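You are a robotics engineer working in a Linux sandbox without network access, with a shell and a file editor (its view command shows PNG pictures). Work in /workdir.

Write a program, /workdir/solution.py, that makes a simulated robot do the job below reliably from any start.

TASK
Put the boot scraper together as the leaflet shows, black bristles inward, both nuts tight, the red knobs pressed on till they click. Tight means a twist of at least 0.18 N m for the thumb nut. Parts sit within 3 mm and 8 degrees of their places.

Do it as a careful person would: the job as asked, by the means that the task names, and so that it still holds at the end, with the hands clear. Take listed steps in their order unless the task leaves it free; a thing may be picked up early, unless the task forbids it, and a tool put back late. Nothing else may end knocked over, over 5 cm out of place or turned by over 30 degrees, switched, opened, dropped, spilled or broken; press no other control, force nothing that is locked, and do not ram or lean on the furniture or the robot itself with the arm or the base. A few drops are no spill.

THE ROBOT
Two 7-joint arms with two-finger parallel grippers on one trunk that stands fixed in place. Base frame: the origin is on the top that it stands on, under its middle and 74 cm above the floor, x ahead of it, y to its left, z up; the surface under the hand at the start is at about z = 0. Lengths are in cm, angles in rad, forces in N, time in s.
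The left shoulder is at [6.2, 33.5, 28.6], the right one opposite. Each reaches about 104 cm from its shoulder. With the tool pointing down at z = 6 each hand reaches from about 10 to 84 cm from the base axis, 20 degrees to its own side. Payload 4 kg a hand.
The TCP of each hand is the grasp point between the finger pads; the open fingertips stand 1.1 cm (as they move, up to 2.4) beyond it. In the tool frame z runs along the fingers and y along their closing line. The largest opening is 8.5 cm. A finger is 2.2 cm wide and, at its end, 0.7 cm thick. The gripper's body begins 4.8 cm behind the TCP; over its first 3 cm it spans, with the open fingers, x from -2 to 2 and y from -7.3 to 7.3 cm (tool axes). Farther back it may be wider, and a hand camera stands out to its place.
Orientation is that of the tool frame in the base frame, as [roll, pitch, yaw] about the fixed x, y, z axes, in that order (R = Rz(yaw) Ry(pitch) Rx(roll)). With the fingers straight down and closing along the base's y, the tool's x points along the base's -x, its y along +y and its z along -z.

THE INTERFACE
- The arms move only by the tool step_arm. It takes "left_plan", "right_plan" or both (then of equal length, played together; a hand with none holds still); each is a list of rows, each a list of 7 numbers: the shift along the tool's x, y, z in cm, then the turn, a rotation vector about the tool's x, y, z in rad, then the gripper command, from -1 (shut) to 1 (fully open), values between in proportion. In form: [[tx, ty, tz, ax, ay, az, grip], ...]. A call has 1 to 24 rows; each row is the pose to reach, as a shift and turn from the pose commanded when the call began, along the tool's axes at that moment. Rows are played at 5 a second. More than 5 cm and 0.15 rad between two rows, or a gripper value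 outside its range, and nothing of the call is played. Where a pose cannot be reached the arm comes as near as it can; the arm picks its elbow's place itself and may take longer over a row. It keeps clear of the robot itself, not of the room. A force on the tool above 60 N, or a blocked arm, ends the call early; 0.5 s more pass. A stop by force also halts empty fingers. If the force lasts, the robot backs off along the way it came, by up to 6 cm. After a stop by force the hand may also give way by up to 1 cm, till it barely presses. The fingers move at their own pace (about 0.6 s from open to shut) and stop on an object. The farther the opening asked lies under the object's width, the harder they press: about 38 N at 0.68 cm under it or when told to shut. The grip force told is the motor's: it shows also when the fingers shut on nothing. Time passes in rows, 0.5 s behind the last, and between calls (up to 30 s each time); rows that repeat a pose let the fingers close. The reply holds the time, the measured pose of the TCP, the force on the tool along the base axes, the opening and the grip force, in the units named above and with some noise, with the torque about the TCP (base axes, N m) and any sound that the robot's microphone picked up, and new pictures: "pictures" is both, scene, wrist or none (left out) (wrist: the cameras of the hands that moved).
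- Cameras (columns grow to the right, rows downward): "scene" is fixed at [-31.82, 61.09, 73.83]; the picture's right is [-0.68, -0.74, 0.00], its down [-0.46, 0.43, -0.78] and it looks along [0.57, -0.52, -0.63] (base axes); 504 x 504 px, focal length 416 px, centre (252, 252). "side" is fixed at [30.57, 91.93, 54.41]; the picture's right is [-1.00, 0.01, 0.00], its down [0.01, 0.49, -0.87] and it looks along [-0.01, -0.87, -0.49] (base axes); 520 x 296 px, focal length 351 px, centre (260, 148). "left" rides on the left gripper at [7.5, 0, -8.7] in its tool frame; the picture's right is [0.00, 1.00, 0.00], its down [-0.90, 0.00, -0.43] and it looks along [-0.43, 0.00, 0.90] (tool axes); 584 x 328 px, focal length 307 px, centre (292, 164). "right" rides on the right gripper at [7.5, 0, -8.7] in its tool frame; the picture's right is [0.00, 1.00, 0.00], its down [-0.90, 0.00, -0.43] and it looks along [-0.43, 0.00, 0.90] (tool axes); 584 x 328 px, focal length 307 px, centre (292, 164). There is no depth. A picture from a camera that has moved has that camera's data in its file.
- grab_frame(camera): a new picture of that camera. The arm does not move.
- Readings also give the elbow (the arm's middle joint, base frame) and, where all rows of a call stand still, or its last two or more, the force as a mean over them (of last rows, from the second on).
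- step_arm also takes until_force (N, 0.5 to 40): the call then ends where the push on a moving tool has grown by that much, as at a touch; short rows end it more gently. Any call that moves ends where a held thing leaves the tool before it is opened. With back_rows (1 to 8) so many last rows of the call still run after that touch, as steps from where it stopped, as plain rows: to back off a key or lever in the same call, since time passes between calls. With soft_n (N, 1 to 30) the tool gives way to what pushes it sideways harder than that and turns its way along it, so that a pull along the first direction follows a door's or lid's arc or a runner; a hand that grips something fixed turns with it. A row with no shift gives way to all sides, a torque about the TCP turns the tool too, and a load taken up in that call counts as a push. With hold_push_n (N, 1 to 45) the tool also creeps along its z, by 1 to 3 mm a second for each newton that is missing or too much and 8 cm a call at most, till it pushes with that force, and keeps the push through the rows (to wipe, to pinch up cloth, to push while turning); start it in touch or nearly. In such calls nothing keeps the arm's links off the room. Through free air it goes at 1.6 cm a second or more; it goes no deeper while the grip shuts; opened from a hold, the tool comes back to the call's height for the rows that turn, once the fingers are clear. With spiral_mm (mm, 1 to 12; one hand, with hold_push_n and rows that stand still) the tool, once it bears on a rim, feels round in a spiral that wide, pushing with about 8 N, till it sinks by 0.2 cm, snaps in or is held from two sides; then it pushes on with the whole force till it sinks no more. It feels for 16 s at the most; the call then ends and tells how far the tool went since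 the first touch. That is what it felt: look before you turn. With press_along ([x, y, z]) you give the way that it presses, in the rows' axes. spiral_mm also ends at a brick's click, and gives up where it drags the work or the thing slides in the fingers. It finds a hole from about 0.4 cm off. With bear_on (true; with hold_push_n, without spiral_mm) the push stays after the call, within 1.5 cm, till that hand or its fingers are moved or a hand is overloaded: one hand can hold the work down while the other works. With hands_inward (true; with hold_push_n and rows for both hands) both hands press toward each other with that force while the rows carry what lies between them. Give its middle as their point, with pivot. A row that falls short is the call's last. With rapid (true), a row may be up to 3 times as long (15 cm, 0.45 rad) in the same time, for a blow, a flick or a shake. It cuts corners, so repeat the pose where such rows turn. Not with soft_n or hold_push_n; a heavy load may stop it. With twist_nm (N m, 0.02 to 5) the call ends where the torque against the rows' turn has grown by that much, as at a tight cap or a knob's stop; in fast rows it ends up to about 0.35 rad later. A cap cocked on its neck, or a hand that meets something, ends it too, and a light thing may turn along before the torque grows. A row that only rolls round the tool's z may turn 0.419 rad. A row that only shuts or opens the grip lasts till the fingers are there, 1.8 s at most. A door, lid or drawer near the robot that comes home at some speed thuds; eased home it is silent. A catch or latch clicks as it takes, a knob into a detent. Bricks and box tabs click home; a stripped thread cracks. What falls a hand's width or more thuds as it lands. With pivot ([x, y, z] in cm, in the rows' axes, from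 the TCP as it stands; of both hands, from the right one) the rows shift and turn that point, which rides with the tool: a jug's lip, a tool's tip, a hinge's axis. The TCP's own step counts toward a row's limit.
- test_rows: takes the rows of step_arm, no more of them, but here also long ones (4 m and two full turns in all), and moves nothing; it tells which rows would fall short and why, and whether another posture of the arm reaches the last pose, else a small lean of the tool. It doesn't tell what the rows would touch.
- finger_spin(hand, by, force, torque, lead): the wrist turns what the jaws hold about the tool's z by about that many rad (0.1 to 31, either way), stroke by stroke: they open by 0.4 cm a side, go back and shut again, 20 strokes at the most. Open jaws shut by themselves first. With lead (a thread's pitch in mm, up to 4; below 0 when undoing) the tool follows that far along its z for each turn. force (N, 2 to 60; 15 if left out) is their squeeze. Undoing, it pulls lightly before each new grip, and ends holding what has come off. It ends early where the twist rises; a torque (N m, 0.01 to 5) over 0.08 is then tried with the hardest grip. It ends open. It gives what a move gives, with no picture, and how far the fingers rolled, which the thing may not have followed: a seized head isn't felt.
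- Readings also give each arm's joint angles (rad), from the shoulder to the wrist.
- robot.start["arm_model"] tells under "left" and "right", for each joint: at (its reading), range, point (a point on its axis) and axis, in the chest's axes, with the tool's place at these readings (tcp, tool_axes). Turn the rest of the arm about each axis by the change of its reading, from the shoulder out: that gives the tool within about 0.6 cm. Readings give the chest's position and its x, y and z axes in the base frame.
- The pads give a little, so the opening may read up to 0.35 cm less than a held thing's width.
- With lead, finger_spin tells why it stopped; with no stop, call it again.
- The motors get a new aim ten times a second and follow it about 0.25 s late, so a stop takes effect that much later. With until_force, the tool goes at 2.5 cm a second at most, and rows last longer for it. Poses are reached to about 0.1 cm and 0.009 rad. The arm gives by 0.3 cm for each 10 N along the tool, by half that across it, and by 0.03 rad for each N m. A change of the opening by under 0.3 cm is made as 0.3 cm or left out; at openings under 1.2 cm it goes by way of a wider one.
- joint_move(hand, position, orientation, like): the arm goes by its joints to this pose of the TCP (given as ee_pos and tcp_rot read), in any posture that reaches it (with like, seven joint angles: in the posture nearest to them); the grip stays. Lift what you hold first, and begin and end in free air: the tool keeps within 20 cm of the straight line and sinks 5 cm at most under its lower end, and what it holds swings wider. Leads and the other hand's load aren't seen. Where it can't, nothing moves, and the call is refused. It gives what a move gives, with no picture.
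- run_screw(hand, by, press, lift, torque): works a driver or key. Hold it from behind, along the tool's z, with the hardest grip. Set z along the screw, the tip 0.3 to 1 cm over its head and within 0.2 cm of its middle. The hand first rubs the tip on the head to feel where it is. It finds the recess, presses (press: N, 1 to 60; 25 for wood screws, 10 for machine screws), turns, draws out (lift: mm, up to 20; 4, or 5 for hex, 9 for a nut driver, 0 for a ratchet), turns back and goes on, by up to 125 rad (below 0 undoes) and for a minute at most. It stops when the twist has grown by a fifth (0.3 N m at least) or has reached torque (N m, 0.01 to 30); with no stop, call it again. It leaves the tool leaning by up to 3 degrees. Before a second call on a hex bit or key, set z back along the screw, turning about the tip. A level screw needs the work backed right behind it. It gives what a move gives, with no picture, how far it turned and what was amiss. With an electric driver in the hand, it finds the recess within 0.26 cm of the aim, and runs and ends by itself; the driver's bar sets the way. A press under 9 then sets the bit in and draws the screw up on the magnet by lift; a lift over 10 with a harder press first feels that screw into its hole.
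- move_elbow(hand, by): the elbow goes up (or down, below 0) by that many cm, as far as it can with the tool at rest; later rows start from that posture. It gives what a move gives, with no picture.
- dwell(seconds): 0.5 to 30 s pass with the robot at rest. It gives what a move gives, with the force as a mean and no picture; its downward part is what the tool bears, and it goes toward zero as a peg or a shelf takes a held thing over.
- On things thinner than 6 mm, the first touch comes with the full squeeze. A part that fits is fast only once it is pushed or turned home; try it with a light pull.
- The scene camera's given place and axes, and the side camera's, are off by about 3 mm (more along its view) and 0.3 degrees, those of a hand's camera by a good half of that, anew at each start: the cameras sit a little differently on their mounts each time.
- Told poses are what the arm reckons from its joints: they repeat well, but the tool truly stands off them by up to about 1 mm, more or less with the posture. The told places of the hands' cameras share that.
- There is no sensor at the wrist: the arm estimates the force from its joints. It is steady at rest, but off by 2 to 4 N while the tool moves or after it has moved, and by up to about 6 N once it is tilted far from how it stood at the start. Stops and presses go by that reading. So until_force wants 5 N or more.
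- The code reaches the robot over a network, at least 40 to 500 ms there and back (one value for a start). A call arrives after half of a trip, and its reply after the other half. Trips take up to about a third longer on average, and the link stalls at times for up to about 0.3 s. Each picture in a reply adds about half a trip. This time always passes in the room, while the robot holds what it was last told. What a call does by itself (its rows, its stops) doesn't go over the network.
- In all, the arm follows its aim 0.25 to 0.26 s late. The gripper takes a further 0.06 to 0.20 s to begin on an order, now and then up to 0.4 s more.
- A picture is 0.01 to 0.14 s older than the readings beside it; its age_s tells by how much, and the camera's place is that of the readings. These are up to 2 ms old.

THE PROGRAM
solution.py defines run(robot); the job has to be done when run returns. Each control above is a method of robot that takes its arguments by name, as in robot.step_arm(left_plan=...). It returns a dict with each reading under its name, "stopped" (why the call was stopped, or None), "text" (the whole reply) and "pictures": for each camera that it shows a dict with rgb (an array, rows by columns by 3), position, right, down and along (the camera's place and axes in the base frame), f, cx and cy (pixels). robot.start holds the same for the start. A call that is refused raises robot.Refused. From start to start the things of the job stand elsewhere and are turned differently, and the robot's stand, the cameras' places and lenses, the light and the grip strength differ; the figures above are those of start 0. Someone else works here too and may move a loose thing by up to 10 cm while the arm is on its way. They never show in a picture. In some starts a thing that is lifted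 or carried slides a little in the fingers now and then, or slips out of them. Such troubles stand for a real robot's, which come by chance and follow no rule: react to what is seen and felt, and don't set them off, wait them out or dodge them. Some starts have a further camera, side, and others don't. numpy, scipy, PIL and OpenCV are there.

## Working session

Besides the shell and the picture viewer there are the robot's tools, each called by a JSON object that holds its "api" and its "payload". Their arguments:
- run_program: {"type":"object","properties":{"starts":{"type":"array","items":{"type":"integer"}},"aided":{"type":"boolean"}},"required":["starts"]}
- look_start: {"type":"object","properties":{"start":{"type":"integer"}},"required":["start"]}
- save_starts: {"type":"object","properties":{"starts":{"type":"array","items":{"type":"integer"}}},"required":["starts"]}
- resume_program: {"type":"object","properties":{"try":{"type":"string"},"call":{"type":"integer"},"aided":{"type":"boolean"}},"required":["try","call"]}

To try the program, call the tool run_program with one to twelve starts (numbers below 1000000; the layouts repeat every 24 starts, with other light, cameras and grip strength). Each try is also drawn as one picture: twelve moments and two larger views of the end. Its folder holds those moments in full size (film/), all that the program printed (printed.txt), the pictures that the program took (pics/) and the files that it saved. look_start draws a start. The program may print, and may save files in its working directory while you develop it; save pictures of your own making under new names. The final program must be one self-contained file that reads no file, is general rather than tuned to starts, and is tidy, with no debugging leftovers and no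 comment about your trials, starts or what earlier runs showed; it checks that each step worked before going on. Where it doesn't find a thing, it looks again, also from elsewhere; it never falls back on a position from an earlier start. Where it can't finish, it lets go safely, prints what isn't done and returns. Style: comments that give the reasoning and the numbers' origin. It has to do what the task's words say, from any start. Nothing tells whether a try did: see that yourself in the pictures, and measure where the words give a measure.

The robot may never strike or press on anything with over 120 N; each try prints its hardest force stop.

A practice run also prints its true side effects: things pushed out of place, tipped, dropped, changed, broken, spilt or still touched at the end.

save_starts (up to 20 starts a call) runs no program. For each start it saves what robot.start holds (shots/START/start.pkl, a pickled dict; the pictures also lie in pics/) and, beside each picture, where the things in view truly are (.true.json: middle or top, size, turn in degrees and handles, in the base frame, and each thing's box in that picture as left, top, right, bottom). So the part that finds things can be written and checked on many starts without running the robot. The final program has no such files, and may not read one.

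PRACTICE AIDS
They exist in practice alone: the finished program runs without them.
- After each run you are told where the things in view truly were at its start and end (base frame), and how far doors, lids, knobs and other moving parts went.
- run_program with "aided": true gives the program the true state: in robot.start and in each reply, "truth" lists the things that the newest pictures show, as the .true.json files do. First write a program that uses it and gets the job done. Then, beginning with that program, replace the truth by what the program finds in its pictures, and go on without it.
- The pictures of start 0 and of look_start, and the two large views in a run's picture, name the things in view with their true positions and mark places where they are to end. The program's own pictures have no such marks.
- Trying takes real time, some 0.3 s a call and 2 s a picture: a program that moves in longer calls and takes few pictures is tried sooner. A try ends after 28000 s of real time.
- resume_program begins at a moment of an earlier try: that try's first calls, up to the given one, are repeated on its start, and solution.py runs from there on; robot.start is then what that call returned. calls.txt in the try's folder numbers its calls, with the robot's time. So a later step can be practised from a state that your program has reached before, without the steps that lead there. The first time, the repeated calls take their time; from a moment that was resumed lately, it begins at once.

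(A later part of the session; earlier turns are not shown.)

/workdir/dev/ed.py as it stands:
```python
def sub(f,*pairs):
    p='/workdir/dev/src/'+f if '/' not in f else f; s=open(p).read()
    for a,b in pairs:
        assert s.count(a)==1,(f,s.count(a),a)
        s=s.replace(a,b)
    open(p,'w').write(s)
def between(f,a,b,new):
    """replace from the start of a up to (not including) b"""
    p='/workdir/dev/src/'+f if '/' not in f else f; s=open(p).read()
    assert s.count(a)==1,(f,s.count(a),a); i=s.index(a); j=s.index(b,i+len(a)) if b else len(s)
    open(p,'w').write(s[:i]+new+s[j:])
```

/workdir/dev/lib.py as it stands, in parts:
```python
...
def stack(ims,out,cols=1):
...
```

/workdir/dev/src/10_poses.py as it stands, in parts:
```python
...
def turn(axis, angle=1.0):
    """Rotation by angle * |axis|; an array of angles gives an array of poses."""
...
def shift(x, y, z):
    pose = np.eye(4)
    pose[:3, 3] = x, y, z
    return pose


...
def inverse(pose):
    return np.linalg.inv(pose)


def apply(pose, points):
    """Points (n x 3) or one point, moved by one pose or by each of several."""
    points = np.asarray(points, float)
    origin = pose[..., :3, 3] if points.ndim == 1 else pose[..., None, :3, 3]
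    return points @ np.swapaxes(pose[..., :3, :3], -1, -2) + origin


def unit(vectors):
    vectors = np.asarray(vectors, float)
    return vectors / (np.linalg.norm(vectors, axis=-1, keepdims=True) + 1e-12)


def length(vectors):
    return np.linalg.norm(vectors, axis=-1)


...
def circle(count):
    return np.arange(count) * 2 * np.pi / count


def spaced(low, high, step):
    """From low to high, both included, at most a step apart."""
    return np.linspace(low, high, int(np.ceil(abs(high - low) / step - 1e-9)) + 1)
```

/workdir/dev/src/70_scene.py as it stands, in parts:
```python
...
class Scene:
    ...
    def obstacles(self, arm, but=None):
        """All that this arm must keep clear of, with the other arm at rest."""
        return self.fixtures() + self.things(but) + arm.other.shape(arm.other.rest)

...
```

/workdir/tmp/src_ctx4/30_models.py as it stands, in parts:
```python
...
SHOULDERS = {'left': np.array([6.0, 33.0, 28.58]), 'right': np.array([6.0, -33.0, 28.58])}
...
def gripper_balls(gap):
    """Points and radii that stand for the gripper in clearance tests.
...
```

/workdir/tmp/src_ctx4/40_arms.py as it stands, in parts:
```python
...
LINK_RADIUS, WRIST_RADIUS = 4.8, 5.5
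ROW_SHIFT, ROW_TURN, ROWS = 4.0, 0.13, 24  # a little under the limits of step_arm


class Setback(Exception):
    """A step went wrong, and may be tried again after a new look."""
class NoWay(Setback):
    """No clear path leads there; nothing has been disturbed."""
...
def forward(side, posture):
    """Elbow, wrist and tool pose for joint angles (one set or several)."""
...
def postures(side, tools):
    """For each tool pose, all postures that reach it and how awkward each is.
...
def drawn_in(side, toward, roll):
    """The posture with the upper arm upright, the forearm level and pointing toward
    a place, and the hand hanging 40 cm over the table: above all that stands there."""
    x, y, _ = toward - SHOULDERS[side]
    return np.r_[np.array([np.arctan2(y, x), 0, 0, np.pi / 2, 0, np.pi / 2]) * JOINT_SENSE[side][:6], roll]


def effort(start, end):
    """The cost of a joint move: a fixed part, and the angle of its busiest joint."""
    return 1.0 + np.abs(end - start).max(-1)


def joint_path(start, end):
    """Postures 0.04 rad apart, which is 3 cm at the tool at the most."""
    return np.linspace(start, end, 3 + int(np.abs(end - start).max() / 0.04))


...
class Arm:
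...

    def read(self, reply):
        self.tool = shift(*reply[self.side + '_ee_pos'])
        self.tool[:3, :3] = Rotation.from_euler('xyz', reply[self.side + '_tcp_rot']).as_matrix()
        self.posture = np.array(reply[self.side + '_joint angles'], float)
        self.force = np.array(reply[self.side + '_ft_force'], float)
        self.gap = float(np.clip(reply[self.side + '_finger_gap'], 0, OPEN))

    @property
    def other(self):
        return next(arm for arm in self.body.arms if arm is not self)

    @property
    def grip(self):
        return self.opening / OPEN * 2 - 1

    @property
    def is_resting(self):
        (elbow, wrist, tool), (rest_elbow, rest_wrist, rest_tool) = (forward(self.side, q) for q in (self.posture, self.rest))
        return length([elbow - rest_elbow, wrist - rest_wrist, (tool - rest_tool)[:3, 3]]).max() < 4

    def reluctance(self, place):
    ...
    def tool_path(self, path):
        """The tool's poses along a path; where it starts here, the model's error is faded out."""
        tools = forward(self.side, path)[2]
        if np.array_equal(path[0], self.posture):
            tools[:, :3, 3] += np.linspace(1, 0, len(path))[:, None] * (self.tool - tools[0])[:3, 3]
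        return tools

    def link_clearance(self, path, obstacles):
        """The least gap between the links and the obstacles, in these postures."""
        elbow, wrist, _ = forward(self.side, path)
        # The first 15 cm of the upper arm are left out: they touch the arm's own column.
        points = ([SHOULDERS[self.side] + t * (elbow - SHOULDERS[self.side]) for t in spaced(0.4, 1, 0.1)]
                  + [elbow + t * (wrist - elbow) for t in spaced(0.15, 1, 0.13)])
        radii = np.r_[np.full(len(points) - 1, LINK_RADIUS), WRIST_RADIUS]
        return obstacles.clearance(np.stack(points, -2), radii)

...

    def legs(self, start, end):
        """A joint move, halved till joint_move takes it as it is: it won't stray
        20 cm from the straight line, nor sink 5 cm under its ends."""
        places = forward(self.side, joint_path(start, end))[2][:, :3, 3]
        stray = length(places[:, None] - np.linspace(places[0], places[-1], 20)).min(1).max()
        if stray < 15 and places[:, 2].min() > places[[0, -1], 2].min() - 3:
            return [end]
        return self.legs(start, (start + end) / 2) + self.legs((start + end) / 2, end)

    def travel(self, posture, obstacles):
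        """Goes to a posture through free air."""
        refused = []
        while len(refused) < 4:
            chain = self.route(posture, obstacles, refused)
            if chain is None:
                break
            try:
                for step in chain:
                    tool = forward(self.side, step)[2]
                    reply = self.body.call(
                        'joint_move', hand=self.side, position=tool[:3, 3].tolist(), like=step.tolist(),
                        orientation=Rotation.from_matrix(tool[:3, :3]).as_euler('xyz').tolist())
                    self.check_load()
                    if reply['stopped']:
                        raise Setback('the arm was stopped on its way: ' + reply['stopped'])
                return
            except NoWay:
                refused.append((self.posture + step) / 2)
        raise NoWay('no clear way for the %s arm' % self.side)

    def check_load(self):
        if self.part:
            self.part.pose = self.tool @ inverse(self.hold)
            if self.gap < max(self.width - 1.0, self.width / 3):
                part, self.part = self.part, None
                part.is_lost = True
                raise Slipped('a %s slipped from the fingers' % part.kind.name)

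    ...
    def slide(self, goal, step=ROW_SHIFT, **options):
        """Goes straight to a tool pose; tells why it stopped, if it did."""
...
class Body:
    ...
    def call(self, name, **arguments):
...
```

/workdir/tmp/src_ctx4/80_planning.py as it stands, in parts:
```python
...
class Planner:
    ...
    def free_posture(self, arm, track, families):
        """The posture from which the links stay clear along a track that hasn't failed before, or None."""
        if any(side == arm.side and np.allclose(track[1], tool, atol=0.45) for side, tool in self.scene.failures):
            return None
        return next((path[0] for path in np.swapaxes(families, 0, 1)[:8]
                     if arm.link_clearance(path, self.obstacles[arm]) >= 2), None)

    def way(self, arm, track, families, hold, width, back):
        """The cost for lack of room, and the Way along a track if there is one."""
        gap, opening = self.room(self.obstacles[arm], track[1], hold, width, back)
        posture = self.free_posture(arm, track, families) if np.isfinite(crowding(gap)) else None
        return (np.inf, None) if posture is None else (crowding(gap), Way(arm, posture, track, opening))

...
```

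```bash
cd /workdir; python3 - <<'E'
exec(open('/workdir/dev/ed.py').read())
sub('40_arms.py',
("ROW_SHIFT, ROW_TURN, ROWS = 4.0, 0.13, 24  # a little under the limits of step_arm\n",
"""ROW_SHIFT, ROW_TURN, ROWS = 4.0, 0.13, 24  # a little under the limits of step_arm
ROOM = 1.5  # kept free round the arm in joint moves, which are fast and don't stop at a touch
SWAY = 7.0  # in straight moves the arm picks its elbow's place itself, up to so far from the plan
"""))
between('40_arms.py',"    def link_clearance(self, path, obstacles):","    def legs(self, start, end):",'''    def link_clearance(self, path, obstacles, sway=0.0):
        """The least gap between the links and the obstacles, in these postures, if the elbow may sway."""
        elbow, wrist, _ = forward(self.side, path)
        # The first 15 cm of the upper arm are left out: they touch the arm's own column.
        upper, fore = spaced(0.4, 1, 0.1), spaced(0.85, 0, 0.13)
        points = ([SHOULDERS[self.side] + t * (elbow - SHOULDERS[self.side]) for t in upper]
                  + [wrist + t * (elbow - wrist) for t in fore])
        radii = np.r_[LINK_RADIUS + sway * np.r_[upper, fore[:-1]], WRIST_RADIUS]
        return obstacles.clearance(np.stack(points, -2), radii)

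    def hand_clearance(self, tools, obstacles):
        """The least gap of gripper and load in these tool poses."""
        points, radii = gripper_balls(round(self.gap, 1))
        if self.part:
            load = apply(inverse(self.hold), self.part.kind.points[::2])
            points, radii = np.r_[points, load], np.r_[radii, np.zeros(len(load))]
        return min(obstacles.clearance(apply(tools[i:i + 4], points), radii) for i in range(0, len(tools), 4))

    def clearance(self, path, obstacles):
        """The least gap of links, gripper and load along a path of postures."""
        return min(self.link_clearance(path, obstacles), self.hand_clearance(self.tool_path(path), obstacles))

    def postures_near(self, posture, tools):
        """For each tool pose, the posture in it that is most like this one, or None."""
        options, costs = postures(self.side, tools)
        costs = costs + 6 * effort(posture, options)
        return [q[cost.argmin()] if np.isfinite(cost.min()) else None for q, cost in zip(options, costs)]

    def way_out(self, posture, obstacles):
        """The straight move, upward or back along the fingers, that gives a crowded hand ROOM.
        Returned are the posture at its end and the least gap on the way."""
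        tool = self.tool_path(posture[None])[0]
        if self.hand_clearance(tool[None], obstacles) >= ROOM:
            return posture, ROOM
        back, ways = -tool[:3, 2], [(-np.inf, posture, -np.inf)]
        for direction in (Z, back, Z + back, *(2 * Z + aside for aside in apply(turn(Z, circle(6)), X))):
            tools, least = np.array([shift(*unit(direction) * d) for d in range(1, 21)]) @ tool, ROOM
            for count, (pose, option) in enumerate(zip(tools, self.postures_near(posture, tools))):
                if option is None or np.abs(option - posture).max() > 1:
                    break
                gap = self.hand_clearance(pose[None], obstacles)
                least = min(least, gap)
                if gap >= ROOM:
                    ways.append((20 * min(least, 0.6) - count, option, least))
                    break
        return max(ways, key=lambda way: way[0])[1:]

    def route(self, goal, obstacles, refused):
        """The quickest clear chain of joint moves to a posture, or None.

        Besides going straight, the arm may rise before it sets off, come down from
        above, or draw itself in as at rest and swing round.
        """
        nodes = [self.posture, goal]
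        for end in nodes[:2]:
            above = np.array([shift(0, 0, rise) for rise in (5, 12, 22, 32)]) @ self.tool_path(end[None])
            nodes += [posture for posture in self.postures_near(end, above) if posture is not None]
            nodes.append(drawn_in(self.side, forward(self.side, end)[1], end[6]))
        first_gap = min(ROOM, self.clearance(self.posture[None], obstacles))

        def is_clear(i, j):
            """An arm that is still short of room has 0.2 rad in which to gain it."""
            path = joint_path(nodes[i], nodes[j])
            early = min(5, len(path) - 1) if i == 0 else 0
            return (not any(np.abs(path - middle).max(1).min() < 0.15 for middle in refused)
                    and self.clearance(path[:early + 1], obstacles) >= first_gap - 0.3
                    and self.clearance(path[early:], obstacles) >= ROOM - 0.3)

        def price(i, j):
            """A load is best carried a short way, and low."""
            places = forward(self.side, joint_path(nodes[i], nodes[j]))[2][:, :3, 3]
            return effort(nodes[i], nodes[j]) + (0.05 * length(np.diff(places, axis=0)).sum() if self.part else 0)

        queue, reached = [(0.0, [0])], set()
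        while queue:
            cost, chain = heapq.heappop(queue)
            last = chain[-1]
            if last in reached or (last != 0 and not is_clear(chain[-2], last)):
                continue
            if last == 1:
                return [step for i, j in zip(chain, chain[1:]) for step in self.legs(nodes[i], nodes[j])]
            reached.add(last)
            for i in set(range(len(nodes))) - reached:
                heapq.heappush(queue, (cost + price(last, i), chain + [i]))
        return None

''')
between('40_arms.py',"    def travel(self, posture, obstacles):","    def check_load(self):",'''    def swing(self, posture, obstacles):
        """Goes to a posture by joint moves through free air."""
        refused = []
        while len(refused) < 4 and (chain := self.route(posture, obstacles, refused)):
            try:
                for step in chain:
                    tool = forward(self.side, step)[2]
                    reply = self.body.call(
                        'joint_move', hand=self.side, position=tool[:3, 3].tolist(), like=step.tolist(),
                        orientation=Rotation.from_matrix(tool[:3, :3]).as_euler('xyz').tolist())
                    self.check_load()
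                    if reply['stopped']:
                        raise Setback('the arm was stopped on its way: ' + reply['stopped'])
                return
            except NoWay:
                refused.append((self.posture + step) / 2)
        raise NoWay('no clear way for the %s arm' % self.side)

    def travel(self, posture, obstacles):
        """Goes to a posture. Where an end is crowded, the hand leaves it or comes to it
        straight and slowly, ready to stop at a touch."""
        def creep(goal):
            if self.slide(forward(self.side, goal)[2], until_force=15):
                raise Setback('the %s hand met something on its way' % self.side)

        entry, gap = self.way_out(posture, obstacles)
        if gap < 0.1:
            raise NoWay('no room for the %s hand' % self.side)
        departure = self.way_out(self.posture, obstacles)[0]
        if departure is not self.posture:
            creep(departure)
        self.swing(entry, obstacles)
        if entry is not posture:
            creep(posture)

''')
sub('40_arms.py',
("""        self.check_load()
        return reply['stopped']
""","""        self.check_load()
        if 'blocked' in (reply['stopped'] or ''):
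            raise Setback('the %s arm was blocked' % self.side)
        return reply['stopped']
"""),
("""    @property
    def grip(self):""","""    @property
    def elbow(self):
        return forward(self.side, self.posture)[0]

    @property
    def grip(self):"""))
sub('80_planning.py',("if arm.link_clearance(path, self.obstacles[arm]) >= 2), None)","if arm.link_clearance(path, self.obstacles[arm], SWAY) >= ROOM), None)"))
E
cp tmp/o1.txt tmp/o1_old.txt; export OMP_NUM_THREADS=1; (python3 tmp/p1.py 0 1 2 3 4 5 6 7 8 9 10 11 > tmp/o1 2>&1 &  python3 tmp/p1.py 12 13 14 15 16 17 18 19 20 21 22 23 > tmp/o2 2>&1; wait); cat tmp/o1 tmp/o2 | grep -n "start\|NO WAY\|shove\|none\|Error" | tr '\n' ' ' | cut -c1-2500
```

```text
1:start 0 13 6:start 1 13 10:  side b tilt 15: shove left slant 0 by [-4.959  0.182  0.   ] (1.5s) 14:start 2 13 21:start 3 13 26:start 4 13 33:start 5 13 41:start 6 13 49:start 7 13 54:start 8 13 64:start 9 13 71:start 10 13 77:start 11 13 87:start 12 13 93:start 13 13 99:start 14 13 111:start 15 13 118:start 16 13 122:start 17 13 128:start 18 13 135:start 19 13 143:start 20 13 147:start 21 13 151:start 22 13 161:start 23 13 
```

```bash
cd /workdir; ls; wc -l dev/src/*.py; cat dev/build.sh; cat dev/log.py; cat dev/ed.py
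```

```text
dev
pics
runs
shots
solution.py
start0
tmp
    23 dev/src/00_head.py
    98 dev/src/10_poses.py
   167 dev/src/20_shapes.py
   111 dev/src/30_models.py
   366 dev/src/40_arms.py
   297 dev/src/50_vision.py
   183 dev/src/60_parts.py
   307 dev/src/70_scene.py
   295 dev/src/80_planning.py
   314 dev/src/90_job.py
  2161 total
#!/bin/bash
cd /workdir; cat dev/src/*.py "$@" > solution.py; python3 -c "import ast;ast.parse(open('solution.py').read())" && wc -l solution.py


# ======== development logging ========
import pickle as _pk, time as _tm, traceback as _tb, os as _os
from PIL import Image as _Im
np.set_printoptions(precision=2,suppress=True,linewidth=200)
_L=open('log.txt','w'); _S={'n':0,'tag':'','body':None,'truth':[],'t0':_tm.time()}
_TK={'sole brush':(0,0,2.2),'clamp bar':(0,.45,1.5),'side brush':(0,1.3,0),'thumb nut':(0,0,.8),'red knob':(0,0,1.05)}
def log(*a):
    t=_S['body'].reply['time'] if _S['body'] else 0
    print('%6.1f'%t,*a,file=_L,flush=True)
def _cmp(kind,pose):
    T=[t for t in _S['truth'] if t['name']==kind.name]
    if not T: return ''
    c=apply(pose,_TK[kind.name]); t=min(T,key=lambda t:length(c-t['centre']))
    return 'err %s tilt %.0f/%d'%(c-t['centre'],angle_between(pose[:3,2],Z)/DEG,t['tilt'])
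_call=Body.call
def _c(self,name,**k):
    _S['body']=self
    try: r=_call(self,name,**k)
    except NoWay as e:
        log('   REFUSED',name,str(e)[:200]); raise
    side=k.get('hand') or ('left' if 'left_plan' in k else 'right'); arm=[a for a in self.arms if a.side==side][0]
    extra=[l for l in r['text'].split('\n') if not l.startswith(('left_','right_','chest','time')) and 'joints allow' not in l and l.strip()]
    opts={a:b for a,b in k.items() if a in('until_force','hold_push_n','spiral_mm','twist_nm')}
    if name=='joint_move': opts={'dq':round(float(np.abs(np.array(k['like'])-arm.posture).max()),2)}
    log('     ',name[:5],side[0],len(k.get(side+'_plan',[])),opts,arm.tool[:3,3],'F',arm.force,'Mz',r[side+'_moment'][2],'gap %.2f'%arm.gap,' | '.join(e[:170] for e in extra))
    return r
Body.call=_c
_cs=Arm.can_slide
def _can(self,*g):
    r=_cs(self,*g)
    if not r: log('   TEST',self.body.robot.test_rows(**{self.side+'_plan':self.rows(g)})['text'][:400])
    return r
Arm.can_slide=_can
def _view(self,arm):
    r=self.body.robot.grab_frame(camera=arm.side); P=r['pictures'][arm.side]; _S['truth']=r.get('truth') or []
    _S['n']+=1; name='%03d_%s'%(_S['n'],_S['tag'])
    _pk.dump({**P,'side':arm.side,'truth':r.get('truth'),'B':self.base,'mount':arm.mount,'hold':arm.hold if arm.part else None,'first':arm.first_hold,
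              'parts':[(p.kind.name,p.pose,SEATS.index(p.seat) if p.seat else None,p is arm.part) for p in self.parts],
              'read':{k:v for k,v in self.body.reply.items() if k not in('pictures','truth','arm_model')}},open(name+'.pkl','wb'))
    log('    view',name)
    return View(P,self.fixtures()+arm.shape()+arm.other.shape(),arm.mount)
Scene.view=_view
def _wrap(cls,name,before=None,after=None):
    f=getattr(cls,name)
    def g(self,*a,**k):
        old=_S['tag']; _S['tag']=name; t0=_tm.process_time()
        if before: log(name,before(self,*a))
        try:
            r=f(self,*a,**k)
            if after: log('  ',name,'->',after(self,r,*a),'cpu %.1f'%(_tm.process_time()-t0))
            return r
        except Setback as e:
            log('  ',name,'SETBACK',e); raise
        finally: _S['tag']=old
    setattr(cls,name,g)
def _pb(sc,p): return '%s at %s tilt %.0f'%(p.kind.name,apply(inverse(sc.base),p.middle).round(1),angle_between(p.pose[:3,2],Z)/DEG)
_wrap(Scene,'survey',lambda s:'',lambda s,r:'base %s missing %s'%(s.base[:3,3],[s.missing(k) for k in KINDS]))
_wrap(Scene,'examine',lambda s,p:_pb(s,p),lambda s,r,p:_pb(s,p)+' '+_cmp(p.kind,p.pose))
_wrap(Scene,'base_in',None,lambda s,r,*a:'%s'%(twist_between(s.base,r,s.base[:3,3])*[1,1,1,57,57,57]))
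_wrap(Job,'take',lambda s,p,g,w:'%s %s slant %.0f open +%.1f hold %s'%(p.kind.name,w.arm.side,slant(w.tool)/DEG,w.opening-g.width,g.pose[:3,3]))
_lih=Scene.look_in_hand
def _l(self,arm):
    old=arm.part.pose; tag=_S['tag']; _S['tag']='hand'
    try: v=_lih(self,arm)
    finally: _S['tag']=tag
    t=twist_between(old,arm.part.pose,arm.part.kind.middle(old)); R=arm.tool[:3,:3]
    log('   in hand moved',t[:3]@R,t[3:]@R/DEG,_cmp(arm.part.kind,arm.part.pose)); return v
Scene.look_in_hand=_l
_wrap(Job,'put_down',lambda s,a:'',lambda s,r,a:'')
_wrap(Job,'insert',lambda s,w,seat:'seat %d %s slant %.0f open +%.1f'%(SEATS.index(seat),w.arm.side,slant(w.tool)/DEG,w.opening-w.arm.width),lambda s,r,w,seat:'%s off %s'%(r,(w.arm.tool-w.tool)[:3,3]))
_wrap(Scene,'confirm',None,lambda s,r,p,*a:'%s %s %s'%(r,p.kind.name,_cmp(p.kind,p.pose)))
_wrap(Scene,'adopt'); _wrap(Job,'fit'); _wrap(Job,'take_stock')
_wrap(Job,'tighten',lambda s,p:'',lambda s,r,p:''); _wrap(Job,'press',lambda s,p:'',lambda s,r,p:'')
_wrap(Job,'shove',lambda s,p:_pb(s.scene,p),lambda s,r,p:r); _wrap(Job,'move',None,None)
_print=print
def print(*a,**k):
    if 'file' not in k:
        log('PRINT',*a); _S['setbacks']=_S.get('setbacks',0)+1
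    _print(*a,**k)
    if 'file' not in k and _S['setbacks']==9: raise RuntimeError('too many setbacks')
def DEBUG(kind,sights,steady,best,axes):
    t=twist_between(steady,kind.nearest_twin(best,steady),kind.middle(steady)); e,f=kind.outline.support(steady,sights[0])
    log('   hand: ev %.0f/%.0f edges %.2f of %.0f key %.1f shows %s slid by'%(kind.evidence(steady,sights[0]),kind.evidence(best,sights[0]),f/(e+20),e,np.r_[kind.key_odds(steady,sights[0]),0].mean(),kind.shows(steady,sights)),t[:3]@axes,t[3:]@axes/DEG)
_run=run
def run(robot):
    try: _run(robot)
    except Exception: log(_tb.format_exc()); print(_tb.format_exc()[-1500:])
    print('sim %.0f real %.0f'%(_S['body'].reply['time'],_tm.time()-_S['t0']))
def sub(f,*pairs):
    p='/workdir/dev/src/'+f if '/' not in f else f; s=open(p).read()
    for a,b in pairs:
        assert s.count(a)==1,(f,s.count(a),a)
        s=s.replace(a,b)
    open(p,'w').write(s)
def between(f,a,b,new):
    """replace from the start of a up to (not including) b"""
    p='/workdir/dev/src/'+f if '/' not in f else f; s=open(p).read()
    assert s.count(a)==1,(f,s.count(a),a); i=s.index(a); j=s.index(b,i+len(a)) if b else len(s)
    open(p,'w').write(s[:i]+new+s[j:])
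```

```bash
cd /workdir; cat dev/src/00_head.py dev/src/10_poses.py dev/src/20_shapes.py dev/src/30_models.py
```

```text
"""Puts the boot scraper together as its leaflet shows.

Order: three sole brushes, two clamp bars, two thumb nuts, two lower and two
upper side brushes, two red knobs.

Every thing is a model of boxes and cylinders. The same models are matched to
the hand cameras' pictures, to find the things, and tested against the arms, to
plan grasps and paths. Each part is looked at before it is taken, in the hand,
and on its seat. A part that lies badly is first put down the right way up.

Lengths are in cm, forces in N, angles in rad; a pose is a 4 x 4 matrix.
"""
import contextlib
import functools
import heapq
import itertools
import re

import cv2
import numpy as np
from scipy import ndimage
from scipy.spatial.transform import Rotation


# ------------------------------------------------------------------ poses

DEG = np.pi / 180
X, Y, Z = np.eye(3)
SIGNS = (1, -1)


def turn(axis, angle=1.0):
    """Rotation by angle * |axis|; an array of angles gives an array of poses."""
    vector = np.asarray(angle, float)[..., None] * np.asarray(axis, float)
    pose = np.tile(np.eye(4), vector.shape[:-1] + (1, 1))
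    matrix = Rotation.from_rotvec(vector.reshape(-1, 3)).as_matrix()
    pose[..., :3, :3] = matrix.reshape(vector.shape[:-1] + (3, 3))
    return pose


def shift(x, y, z):
    pose = np.eye(4)
    pose[:3, 3] = x, y, z
    return pose


def raised(pose, height):
    return shift(0, 0, height) @ pose


def frame(z_axis, x_hint, origin):
    """The pose with this z axis whose x axis is nearest to the hint."""
    z_axis = unit(z_axis)
    y_axis = np.cross(z_axis, x_hint)
    if np.linalg.norm(y_axis) < 1e-6:
        y_axis = np.cross(z_axis, np.roll(x_hint, 1))
    y_axis = unit(y_axis)
    pose = shift(*origin)
    pose[:3, :3] = np.column_stack([np.cross(y_axis, z_axis), y_axis, z_axis])
    return pose


def inverse(pose):
    return np.linalg.inv(pose)


def apply(pose, points):
    """Points (n x 3) or one point, moved by one pose or by each of several."""
    points = np.asarray(points, float)
    origin = pose[..., :3, 3] if points.ndim == 1 else pose[..., None, :3, 3]
    return points @ np.swapaxes(pose[..., :3, :3], -1, -2) + origin


def unit(vectors):
    vectors = np.asarray(vectors, float)
    return vectors / (np.linalg.norm(vectors, axis=-1, keepdims=True) + 1e-12)


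def length(vectors):
    return np.linalg.norm(vectors, axis=-1)


def angle_between(a, b):
    return np.arccos(np.clip(np.sum(unit(a) * unit(b), axis=-1), -1, 1))


def rotation_vector(pose):
    return Rotation.from_matrix(pose[..., :3, :3]).as_rotvec()


def twisted(pose, twist, centre):
    """The pose turned by twist[3:] about a point, then shifted by twist[:3]."""
    return shift(*(centre + twist[:3])) @ turn(twist[3:]) @ shift(*-centre) @ pose


def twist_between(start, end, centre):
    """The twist about this point that takes one pose to the other."""
    motion = end @ inverse(start)
    return np.r_[apply(motion, centre) - centre, rotation_vector(motion)]


def levelled(pose):
    """The pose set flat on the table, which is the plane z = 0 that the robot stands on."""
    return frame(Z, pose[:3, 0], (pose[0, 3], pose[1, 3], 0))


def flattened(pose, centre):
    """The pose turned about a point till the steepest of its axes is plumb."""
    axis = pose[:3, np.abs(pose[2, :3]).argmax()]
    axis = axis * np.sign(axis[2])
    return twisted(pose, np.r_[0, 0, 0, unit(np.cross(axis, Z)) * angle_between(axis, Z)], centre)


def circle(count):
    return np.arange(count) * 2 * np.pi / count


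def spaced(low, high, step):
    """From low to high, both included, at most a step apart."""
    return np.linspace(low, high, int(np.ceil(abs(high - low) / step - 1e-9)) + 1)


# ----------------------------------------------------------------- shapes

PAINTS = (OTHER, ROBOT, TABLE, PLANK, WOOD, GREEN, RED, BRASS, STEEL, BLACK, BROWN,
          HOLE) = range(12)


class Shape:
    """A union of painted solids: boxes, and cylinders along their own z."""

    def __init__(self, poses=(), halves=(), rounds=(), paints=()):
        self.poses = np.reshape(poses, (-1, 4, 4))
        self.halves = np.reshape(halves, (-1, 3))
        self.rounds = np.array(rounds, bool)
        self.paints = np.array(paints, int)

    def _fields(self):
        return self.poses, self.halves, self.rounds, self.paints

    def __len__(self):
        return len(self.paints)

    def __getitem__(self, which):
        return Shape(*(field[which] for field in self._fields()))

    def __add__(self, other):
        return Shape(*map(np.concatenate, zip(self._fields(), other._fields())))

    def at(self, pose):
        return Shape(pose @ self.poses, self.halves, self.rounds, self.paints)

    def bounds(self):
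        """The lower and upper corner of each solid's upright bounding box."""
        extent = np.einsum('kij,kj->ki', np.abs(self.poses[:, :3, :3]), self.halves)
        return self.poses[:, :3, 3] - extent, self.poses[:, :3, 3] + extent

    def near(self, points, reach):
        """The solids that may lie within this reach of the points."""
        points = np.reshape(points, (-1, 3))
        low, high = self.bounds()
        return self[np.all((low < points.max(0) + reach) & (high > points.min(0) - reach), 1)]

    def _local(self, points):
        return (points - self.poses[:, None, :3, 3]) @ self.poses[:, :3, :3]

    def distances(self, points):
        """Signed distance of each point (columns) from each solid (rows)."""
        local = self._local(points)
        out = np.abs(local) - self.halves[:, None]
        radial = length(local[self.rounds, :, :2]) - self.halves[self.rounds, :1]
        out[self.rounds, :, 0], out[self.rounds, :, 1] = radial, -np.inf
        return length(np.maximum(out, 0)) + np.minimum(out.max(-1), 0)

    def clearance(self, points, radii=0.0, enough=3.0):
        """The least gap between the shape and these balls, capped at `enough`."""
        solids = self.near(points, enough + np.max(radii))
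        if not len(solids):
            return enough
        gaps = solids.distances(points.reshape(-1, 3)).min(0).reshape(points.shape[:-1])
        return min(enough, float(np.min(gaps - radii)))

    def spans(self, origin, rays):
        """Where each ray (columns) enters and leaves each solid (rows); inf for a miss."""
        start = self._local(origin[None])
        along = rays @ self.poses[:, :3, :3]
        along = np.where(np.abs(along) < 1e-9, 1e-9, along)
        middle, half = -start / along, self.halves[:, None] / np.abs(along)
        enter, leave = (middle - half).max(-1), (middle + half).min(-1)
        k = self.rounds
        square = np.sum(along[k, :, :2] ** 2, -1)
        nearest = -np.sum(start[k, :, :2] * along[k, :, :2], -1) / square
        chord = nearest ** 2 - (np.sum(start[k, :, :2] ** 2, -1) - self.halves[k, :1] ** 2) / square
        chord = np.sign(chord) * np.sqrt(np.abs(chord))
        enter[k], leave[k] = np.maximum(enter[k], nearest - chord), np.minimum(leave[k], nearest + chord)
        miss = (leave < enter) | (leave < 0)
        return np.where(miss, np.inf, enter), np.where(miss, np.inf, leave)

    def cast(self, origin, rays):
        """Depth and paint of what each ray meets first; inf and OTHER for nothing."""
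        if not len(self):
            return np.full(len(rays), np.inf), np.full(len(rays), OTHER)
        enter = self.spans(origin, rays)[0]
        depth = enter.min(0)
        return depth, np.where(np.isfinite(depth), self.paints[enter.argmin(0)], OTHER)

    def corners(self):
        """The eight corners of each solid's own box."""
        return apply(self.poses, self.halves[:, None] * list(itertools.product(SIGNS, repeat=3)))

    def paint_at(self, points):
        """The paint of the last solid that holds each point; OTHER outside the shape."""
        inside = self.distances(points)[::-1] < 0
        return np.where(inside.any(0), self.paints[::-1][inside.argmax(0)], OTHER)

    def edges(self, step):
        """Samples on the edges that can show: point, direction, length and solid."""
        rows = []
        for k, (half, is_round) in enumerate(zip(self.halves, self.rounds)):
            if is_round:
                count = max(10, int(2 * np.pi * half[0] / step))
                for out, sign in itertools.product(apply(turn(Z, circle(count)), X), SIGNS):
                    rows.append((k, out * half[0] + sign * half[2] * Z, out, Z, 2 * np.pi * half[0] / count))
                continue
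            for along, a, b in ((X, Y, Z), (Y, Z, X), (Z, X, Y)):
                count = max(2, int(2 * (half @ along) / step))
                for t, s1, s2 in itertools.product((np.arange(count) + 0.5) / count * 2 - 1, SIGNS, SIGNS):
                    rows.append((k, half * (t * along + s1 * a + s2 * b), a, b, 2 * (half @ along) / count))
        solid, points, a, b, sizes = map(np.array, zip(*rows))
        points, a, b = (np.einsum('nij,nj->ni', self.poses[solid, :3, :3], v) for v in (points, a, b))
        points += self.poses[solid, :3, 3]
        # Where faces of one paint run on into each other, the four quadrants round
        # the line are alike in pairs, and no edge shows.
        p, q, r, s = (self.paint_at(points + 0.02 * (s1 * a + s2 * b)) for s1 in SIGNS for s2 in SIGNS)
        shows = ~((p == q) & (r == s) | (p == r) & (q == s)) & (np.min([p, q, r, s], 0) == OTHER)
        return points[shows], np.cross(a, b)[shows], sizes[shows], solid[shows]

    def flanks(self, eye, step):
        """Like edges(), for the lines where the cylinders' sides turn away from an eye."""
        rows = [(np.zeros((0, 3)), np.zeros((0, 3)), np.zeros(0), np.zeros(0, int))]
        for k in np.flatnonzero(self.rounds & (self.paints != HOLE)):
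            pose, (radius, _, half) = self.poses[k], self.halves[k]
            x, y, _ = (eye - pose[:3, 3]) @ pose[:3, :3]
            if np.hypot(x, y) > 1.5 * radius:
                count = max(2, int(2 * half / step))
                angles = np.arctan2(y, x) + np.repeat(SIGNS, count) * np.arccos(radius / np.hypot(x, y))
                heights = np.tile((np.arange(count) + 0.5) / count * 2 - 1, 2) * half
                points = apply(pose, np.c_[radius * np.cos(angles), radius * np.sin(angles), heights])
                rows.append((points, np.tile(pose[:3, 2], (2 * count, 1)),
                             np.full(2 * count, 2 * half / count), np.full(2 * count, k)))
        return tuple(map(np.concatenate, zip(*rows)))

    def surface(self, step):
        """Points on the solids' surfaces, at most a step apart."""
        clouds = []
        for pose, half, is_round in zip(self.poses, self.halves, self.rounds):
            if is_round:
                around = turn(Z, circle(max(8, int(2 * np.pi * half[0] / step) + 1)))
                ring = apply(around, X * half[0])
                points = [ring + z * Z for z in spaced(-half[2], half[2], step)]
                points += [ring[::2] / 2 + z * Z for z in (-half[2], half[2])]
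                points = np.concatenate(points)
            else:
                points = np.array(list(itertools.product(*(spaced(-h, h, step) for h in half))))
                points = points[np.any(np.abs(points) > half - 1e-6, 1)]
            clouds.append(apply(pose, points))
        return np.concatenate(clouds)


def box(paint, *spans):
    """A box from three spans (from, to); a single number h stands for (-h, h)."""
    spans = np.array([(-s, s) if np.isscalar(s) else s for s in spans], float)
    return Shape(shift(*spans.mean(1)), np.ptp(spans, axis=1) / 2, [False], [paint])


def rod(paint, radius, start, end):
    start, end = np.array(start, float), np.array(end, float)
    return Shape(frame(end - start, X, (start + end) / 2),
                 [radius, radius, length(end - start) / 2], [True], [paint])


def peg(paint, radius, x, y, bottom, top):
    return rod(paint, radius, (x, y, bottom), (x, y, top))


def union(shapes):
    return sum(shapes, Shape())


# ----------------------------------------------------------------- models
# All sizes were measured in close pictures from the hand cameras.

# The scraper's frame: origin on the table under the plate's middle, x along the
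# sole brushes and toward the leaflet, y along the line of the two posts.
BOARD_X, BOARD_Y, BOARD_TOP = 17.0, 44.0, 1.2
PLATE_X, PLATE_Y, PLATE_TOP = 10.4, 14.4, 2.4
LEDGE_TOP, STUD_X, STUD_TOP, PIN_Y = 3.4, 8.4, 5.2, 5.5
SOLE_PITCH = 5.0
POST_Y, PEDESTAL_TOP, POST_TOP, TIP_TOP = 12.2, 7.4, 14.3, 15.4


def scraper_base():
    solids = [box(GREEN, PLATE_X, PLATE_Y, (BOARD_TOP, PLATE_TOP))]
    for s in SIGNS:
        solids += [box(GREEN, (s * 7.55, s * 9.27), 7.0, (PLATE_TOP, LEDGE_TOP)),
                   peg(STEEL, 0.3, s * STUD_X, 0, LEDGE_TOP, STUD_TOP),
                   box(GREEN, 1.08, 1.08, (PLATE_TOP, PEDESTAL_TOP)).at(shift(0, s * POST_Y, 0)),
                   box(GREEN, 0.59, 0.59, (PEDESTAL_TOP, POST_TOP)).at(shift(0, s * POST_Y, 0)),
                   peg(STEEL, 0.37, 0, s * POST_Y, POST_TOP, TIP_TOP)]
        for t in SIGNS:
            solids.append(peg(STEEL, 0.29, s * STUD_X, t * PIN_Y, LEDGE_TOP, 4.1))
            solids += [box(GREEN, (s * 4.5, s * 5.9), (y + t * 1.66, y + t * 2.0), (PLATE_TOP, 3.05))
                       for y in (-SOLE_PITCH, 0, SOLE_PITCH)]
    return union(solids)


BASE = scraper_base()
# The board bears two pairs of rails for the bars and two pegs for the nuts.
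BOARD = union([box(PLANK, BOARD_X, BOARD_Y, (-1, BOARD_TOP))]
              + [box(WOOD, x, (y - 0.36, y + 0.36), (BOARD_TOP, 2.0))
                 for x in ((3.4, 7.9), (9.5, 14.0)) for y in (23.5, 30.5)]
              + [peg(WOOD, radius, -12.5, y, BOARD_TOP, top)
                 for radius, top in ((0.6, 1.5), (0.2, 2.4)) for y in (-21, -27)])
WALL_X = 38.0
TABLE_TOP = box(TABLE, (-60, WALL_X), 90, (-4, 0))
# Keep-out zones of the work station: the leaflet, an A-frame 42 wide whose front
# rises 26.5 over 14.5 from the board's edge; the wall behind it; and the laundry
# basket, 13 high, beyond the board's left end.
LEAFLET = (box(OTHER, (0, 30.4), 21.2, (-3, 0)).at(shift(17.4, 0, 0) @ turn(Y, -61 * DEG))
           + box(OTHER, (31.5, WALL_X), 21.2, (0, 26.5)))
STATION = (LEAFLET + box(OTHER, (WALL_X, WALL_X + 20), 150, (-4, 150))
           + box(OTHER, (-18, 13), (45, 64), (0, 13)))

# Each part's long axis is its x, and z is up when it sits on the scraper.
SOLE_SHAPE = (box(WOOD, 7.43, 1.58, (0, 0.95)) + box(WOOD, 6.17, 1.58, (0.95, 1.9))
              + box(BROWN, 5.7, 1.28, (1.9, 4.36)))
BAR_SHAPE = (box(STEEL, 7.0, (-1.0, 1.9), (0, 0.29))
             + union(box(STEEL, (s * 2.82, s * 7.0), (1.56, 1.9), (0.29, 3.0)) for s in SIGNS)
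             + union(peg(HOLE, 0.33, x, 0, -0.005, 0.295) for x in (-PIN_Y, 0, PIN_Y)))
NUT_SHAPE = (peg(BRASS, 1.31, 0, 0, 0.58, 1.6) + peg(BRASS, 0.75, 0, 0, 0, 0.58)
             + peg(HOLE, 0.3, 0, 0, -0.005, 1.605))
SIDE_SHAPE = (box(WOOD, 5.49, 1.3, 1.68) + box(BLACK, 5.1, (1.3, 3.85), 1.3)
              + box(HOLE, 0.65, 0.65, 1.685))
KNOB_SHAPE = (peg(RED, 1.28, 0, 0, 0, 1.76) + peg(RED, 0.87, 0, 0, 1.76, 2.09)
              + peg(HOLE, 0.42, 0, 0, -0.005, 1.1))

# The robot's own fixed parts, in its base frame: the mast with its foot and
# bracket, and the two arms' columns.
MAST = (peg(ROBOT, 4.7, 0, 0, 0, 5) + peg(ROBOT, 3.8, 0, 0, 5, 9)
        + box(ROBOT, (-12, 8.2), 2.7, (8.5, 12)) + rod(ROBOT, 1.8, (0, 0, 10), (-20, 0, 90)))
SHOULDERS = {'left': np.array([6.0, 33.0, 28.58]), 'right': np.array([6.0, -33.0, 28.58])}
COLUMNS = union(peg(ROBOT, 4.7, x, y, 0, 22) + peg(ROBOT, 6.0, x, y, 22, z + 4.6)
                for x, y, z in SHOULDERS.values())
# The robot keeps the fingers' linkage farther off these than their size asks, as test_rows tells.
SELF_GUARD = peg(ROBOT, 5.4, 0, 0, 4.5, 10) + union(peg(ROBOT, 6.4, x, y, 5, 15) for x, y, _ in SHOULDERS.values())

# The gripper, in the tool frame.
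OPEN, PAD_LENGTH, PAD_HALF = 8.5, 3.75, 1.1
CAMERA = frame((-0.43, 0, 0.903), Y, (7.51, 0, -8.675))
WRIST_BODY = (peg(ROBOT, 3.9, 0, 0, -26, -10) + box(ROBOT, (-5.5, -3), 1.7, (-12, -8.2))
              + box(ROBOT, (3.7, 9.8), 1.8, (-12.5, -8.2))
              + box(ROBOT, (3.7, 8), 4.5, (-16.5, -13.5)))


def fingertip(gap):
    """How far the tips stand beyond the TCP: each finger swings on a 5.7 cm link."""
    return 1.08 + 0.95 * (np.sqrt(5.715 ** 2 - (gap / 2 - 0.49) ** 2) - 4.3)


def fingers(gap):
    """The palm and, for each side, pad, finger, knuckle, inner and outer link."""
    def link(half_width, start, end):
        start, end = np.r_[0, start], np.r_[0, end]
        return box(ROBOT, half_width, 0.65, (0, length(end - start))).at(frame(end - start, X, start))

    tip, y = fingertip(gap), gap / 2
    solids = [box(ROBOT, 2.0, 3.8, (-10, -6.5)), box(ROBOT, 1.5, 2.0, (-6.5, -4.8))]
    for s in SIGNS:
        solids += [box(ROBOT, PAD_HALF, (s * y, s * (y + 0.7)), (tip - PAD_LENGTH, tip)),
                   box(ROBOT, 0.8, (s * (y + 0.7), s * (y + 1.35)), (tip - 4.5, tip - 0.6)),
                   box(ROBOT, 1.4, (s * y, s * (y + 2.9)), (tip - 5.6, tip - 4.45)),
                   link(1.8, (s * (y + 0.7), tip - 4.7), (s * 1.3, -8.5)),
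                   link(1.5, (s * (y + 2.4), tip - 4.9), (s * (5.75 + 0.09 * gap), -6.9 - 0.3 * gap))]
    return union(solids)


@functools.lru_cache(None)
def gripper_balls(gap):
    """Points and radii that stand for the gripper in clearance tests.

    They lie densely on the fingertips, which work among thin pins. Elsewhere
    they are sparse and have a radius to make up for it.
    """
    shape = fingers(gap)
    at_tip = shape.poses[:, 2, 3] > fingertip(gap) - 3
    clouds = shape[at_tip].surface(0.75), shape[~at_tip].surface(1.6), WRIST_BODY.surface(3.0)
    radii = np.repeat([0, 0.1, 0.5], [len(cloud) for cloud in clouds])
    return np.concatenate(clouds), radii
```

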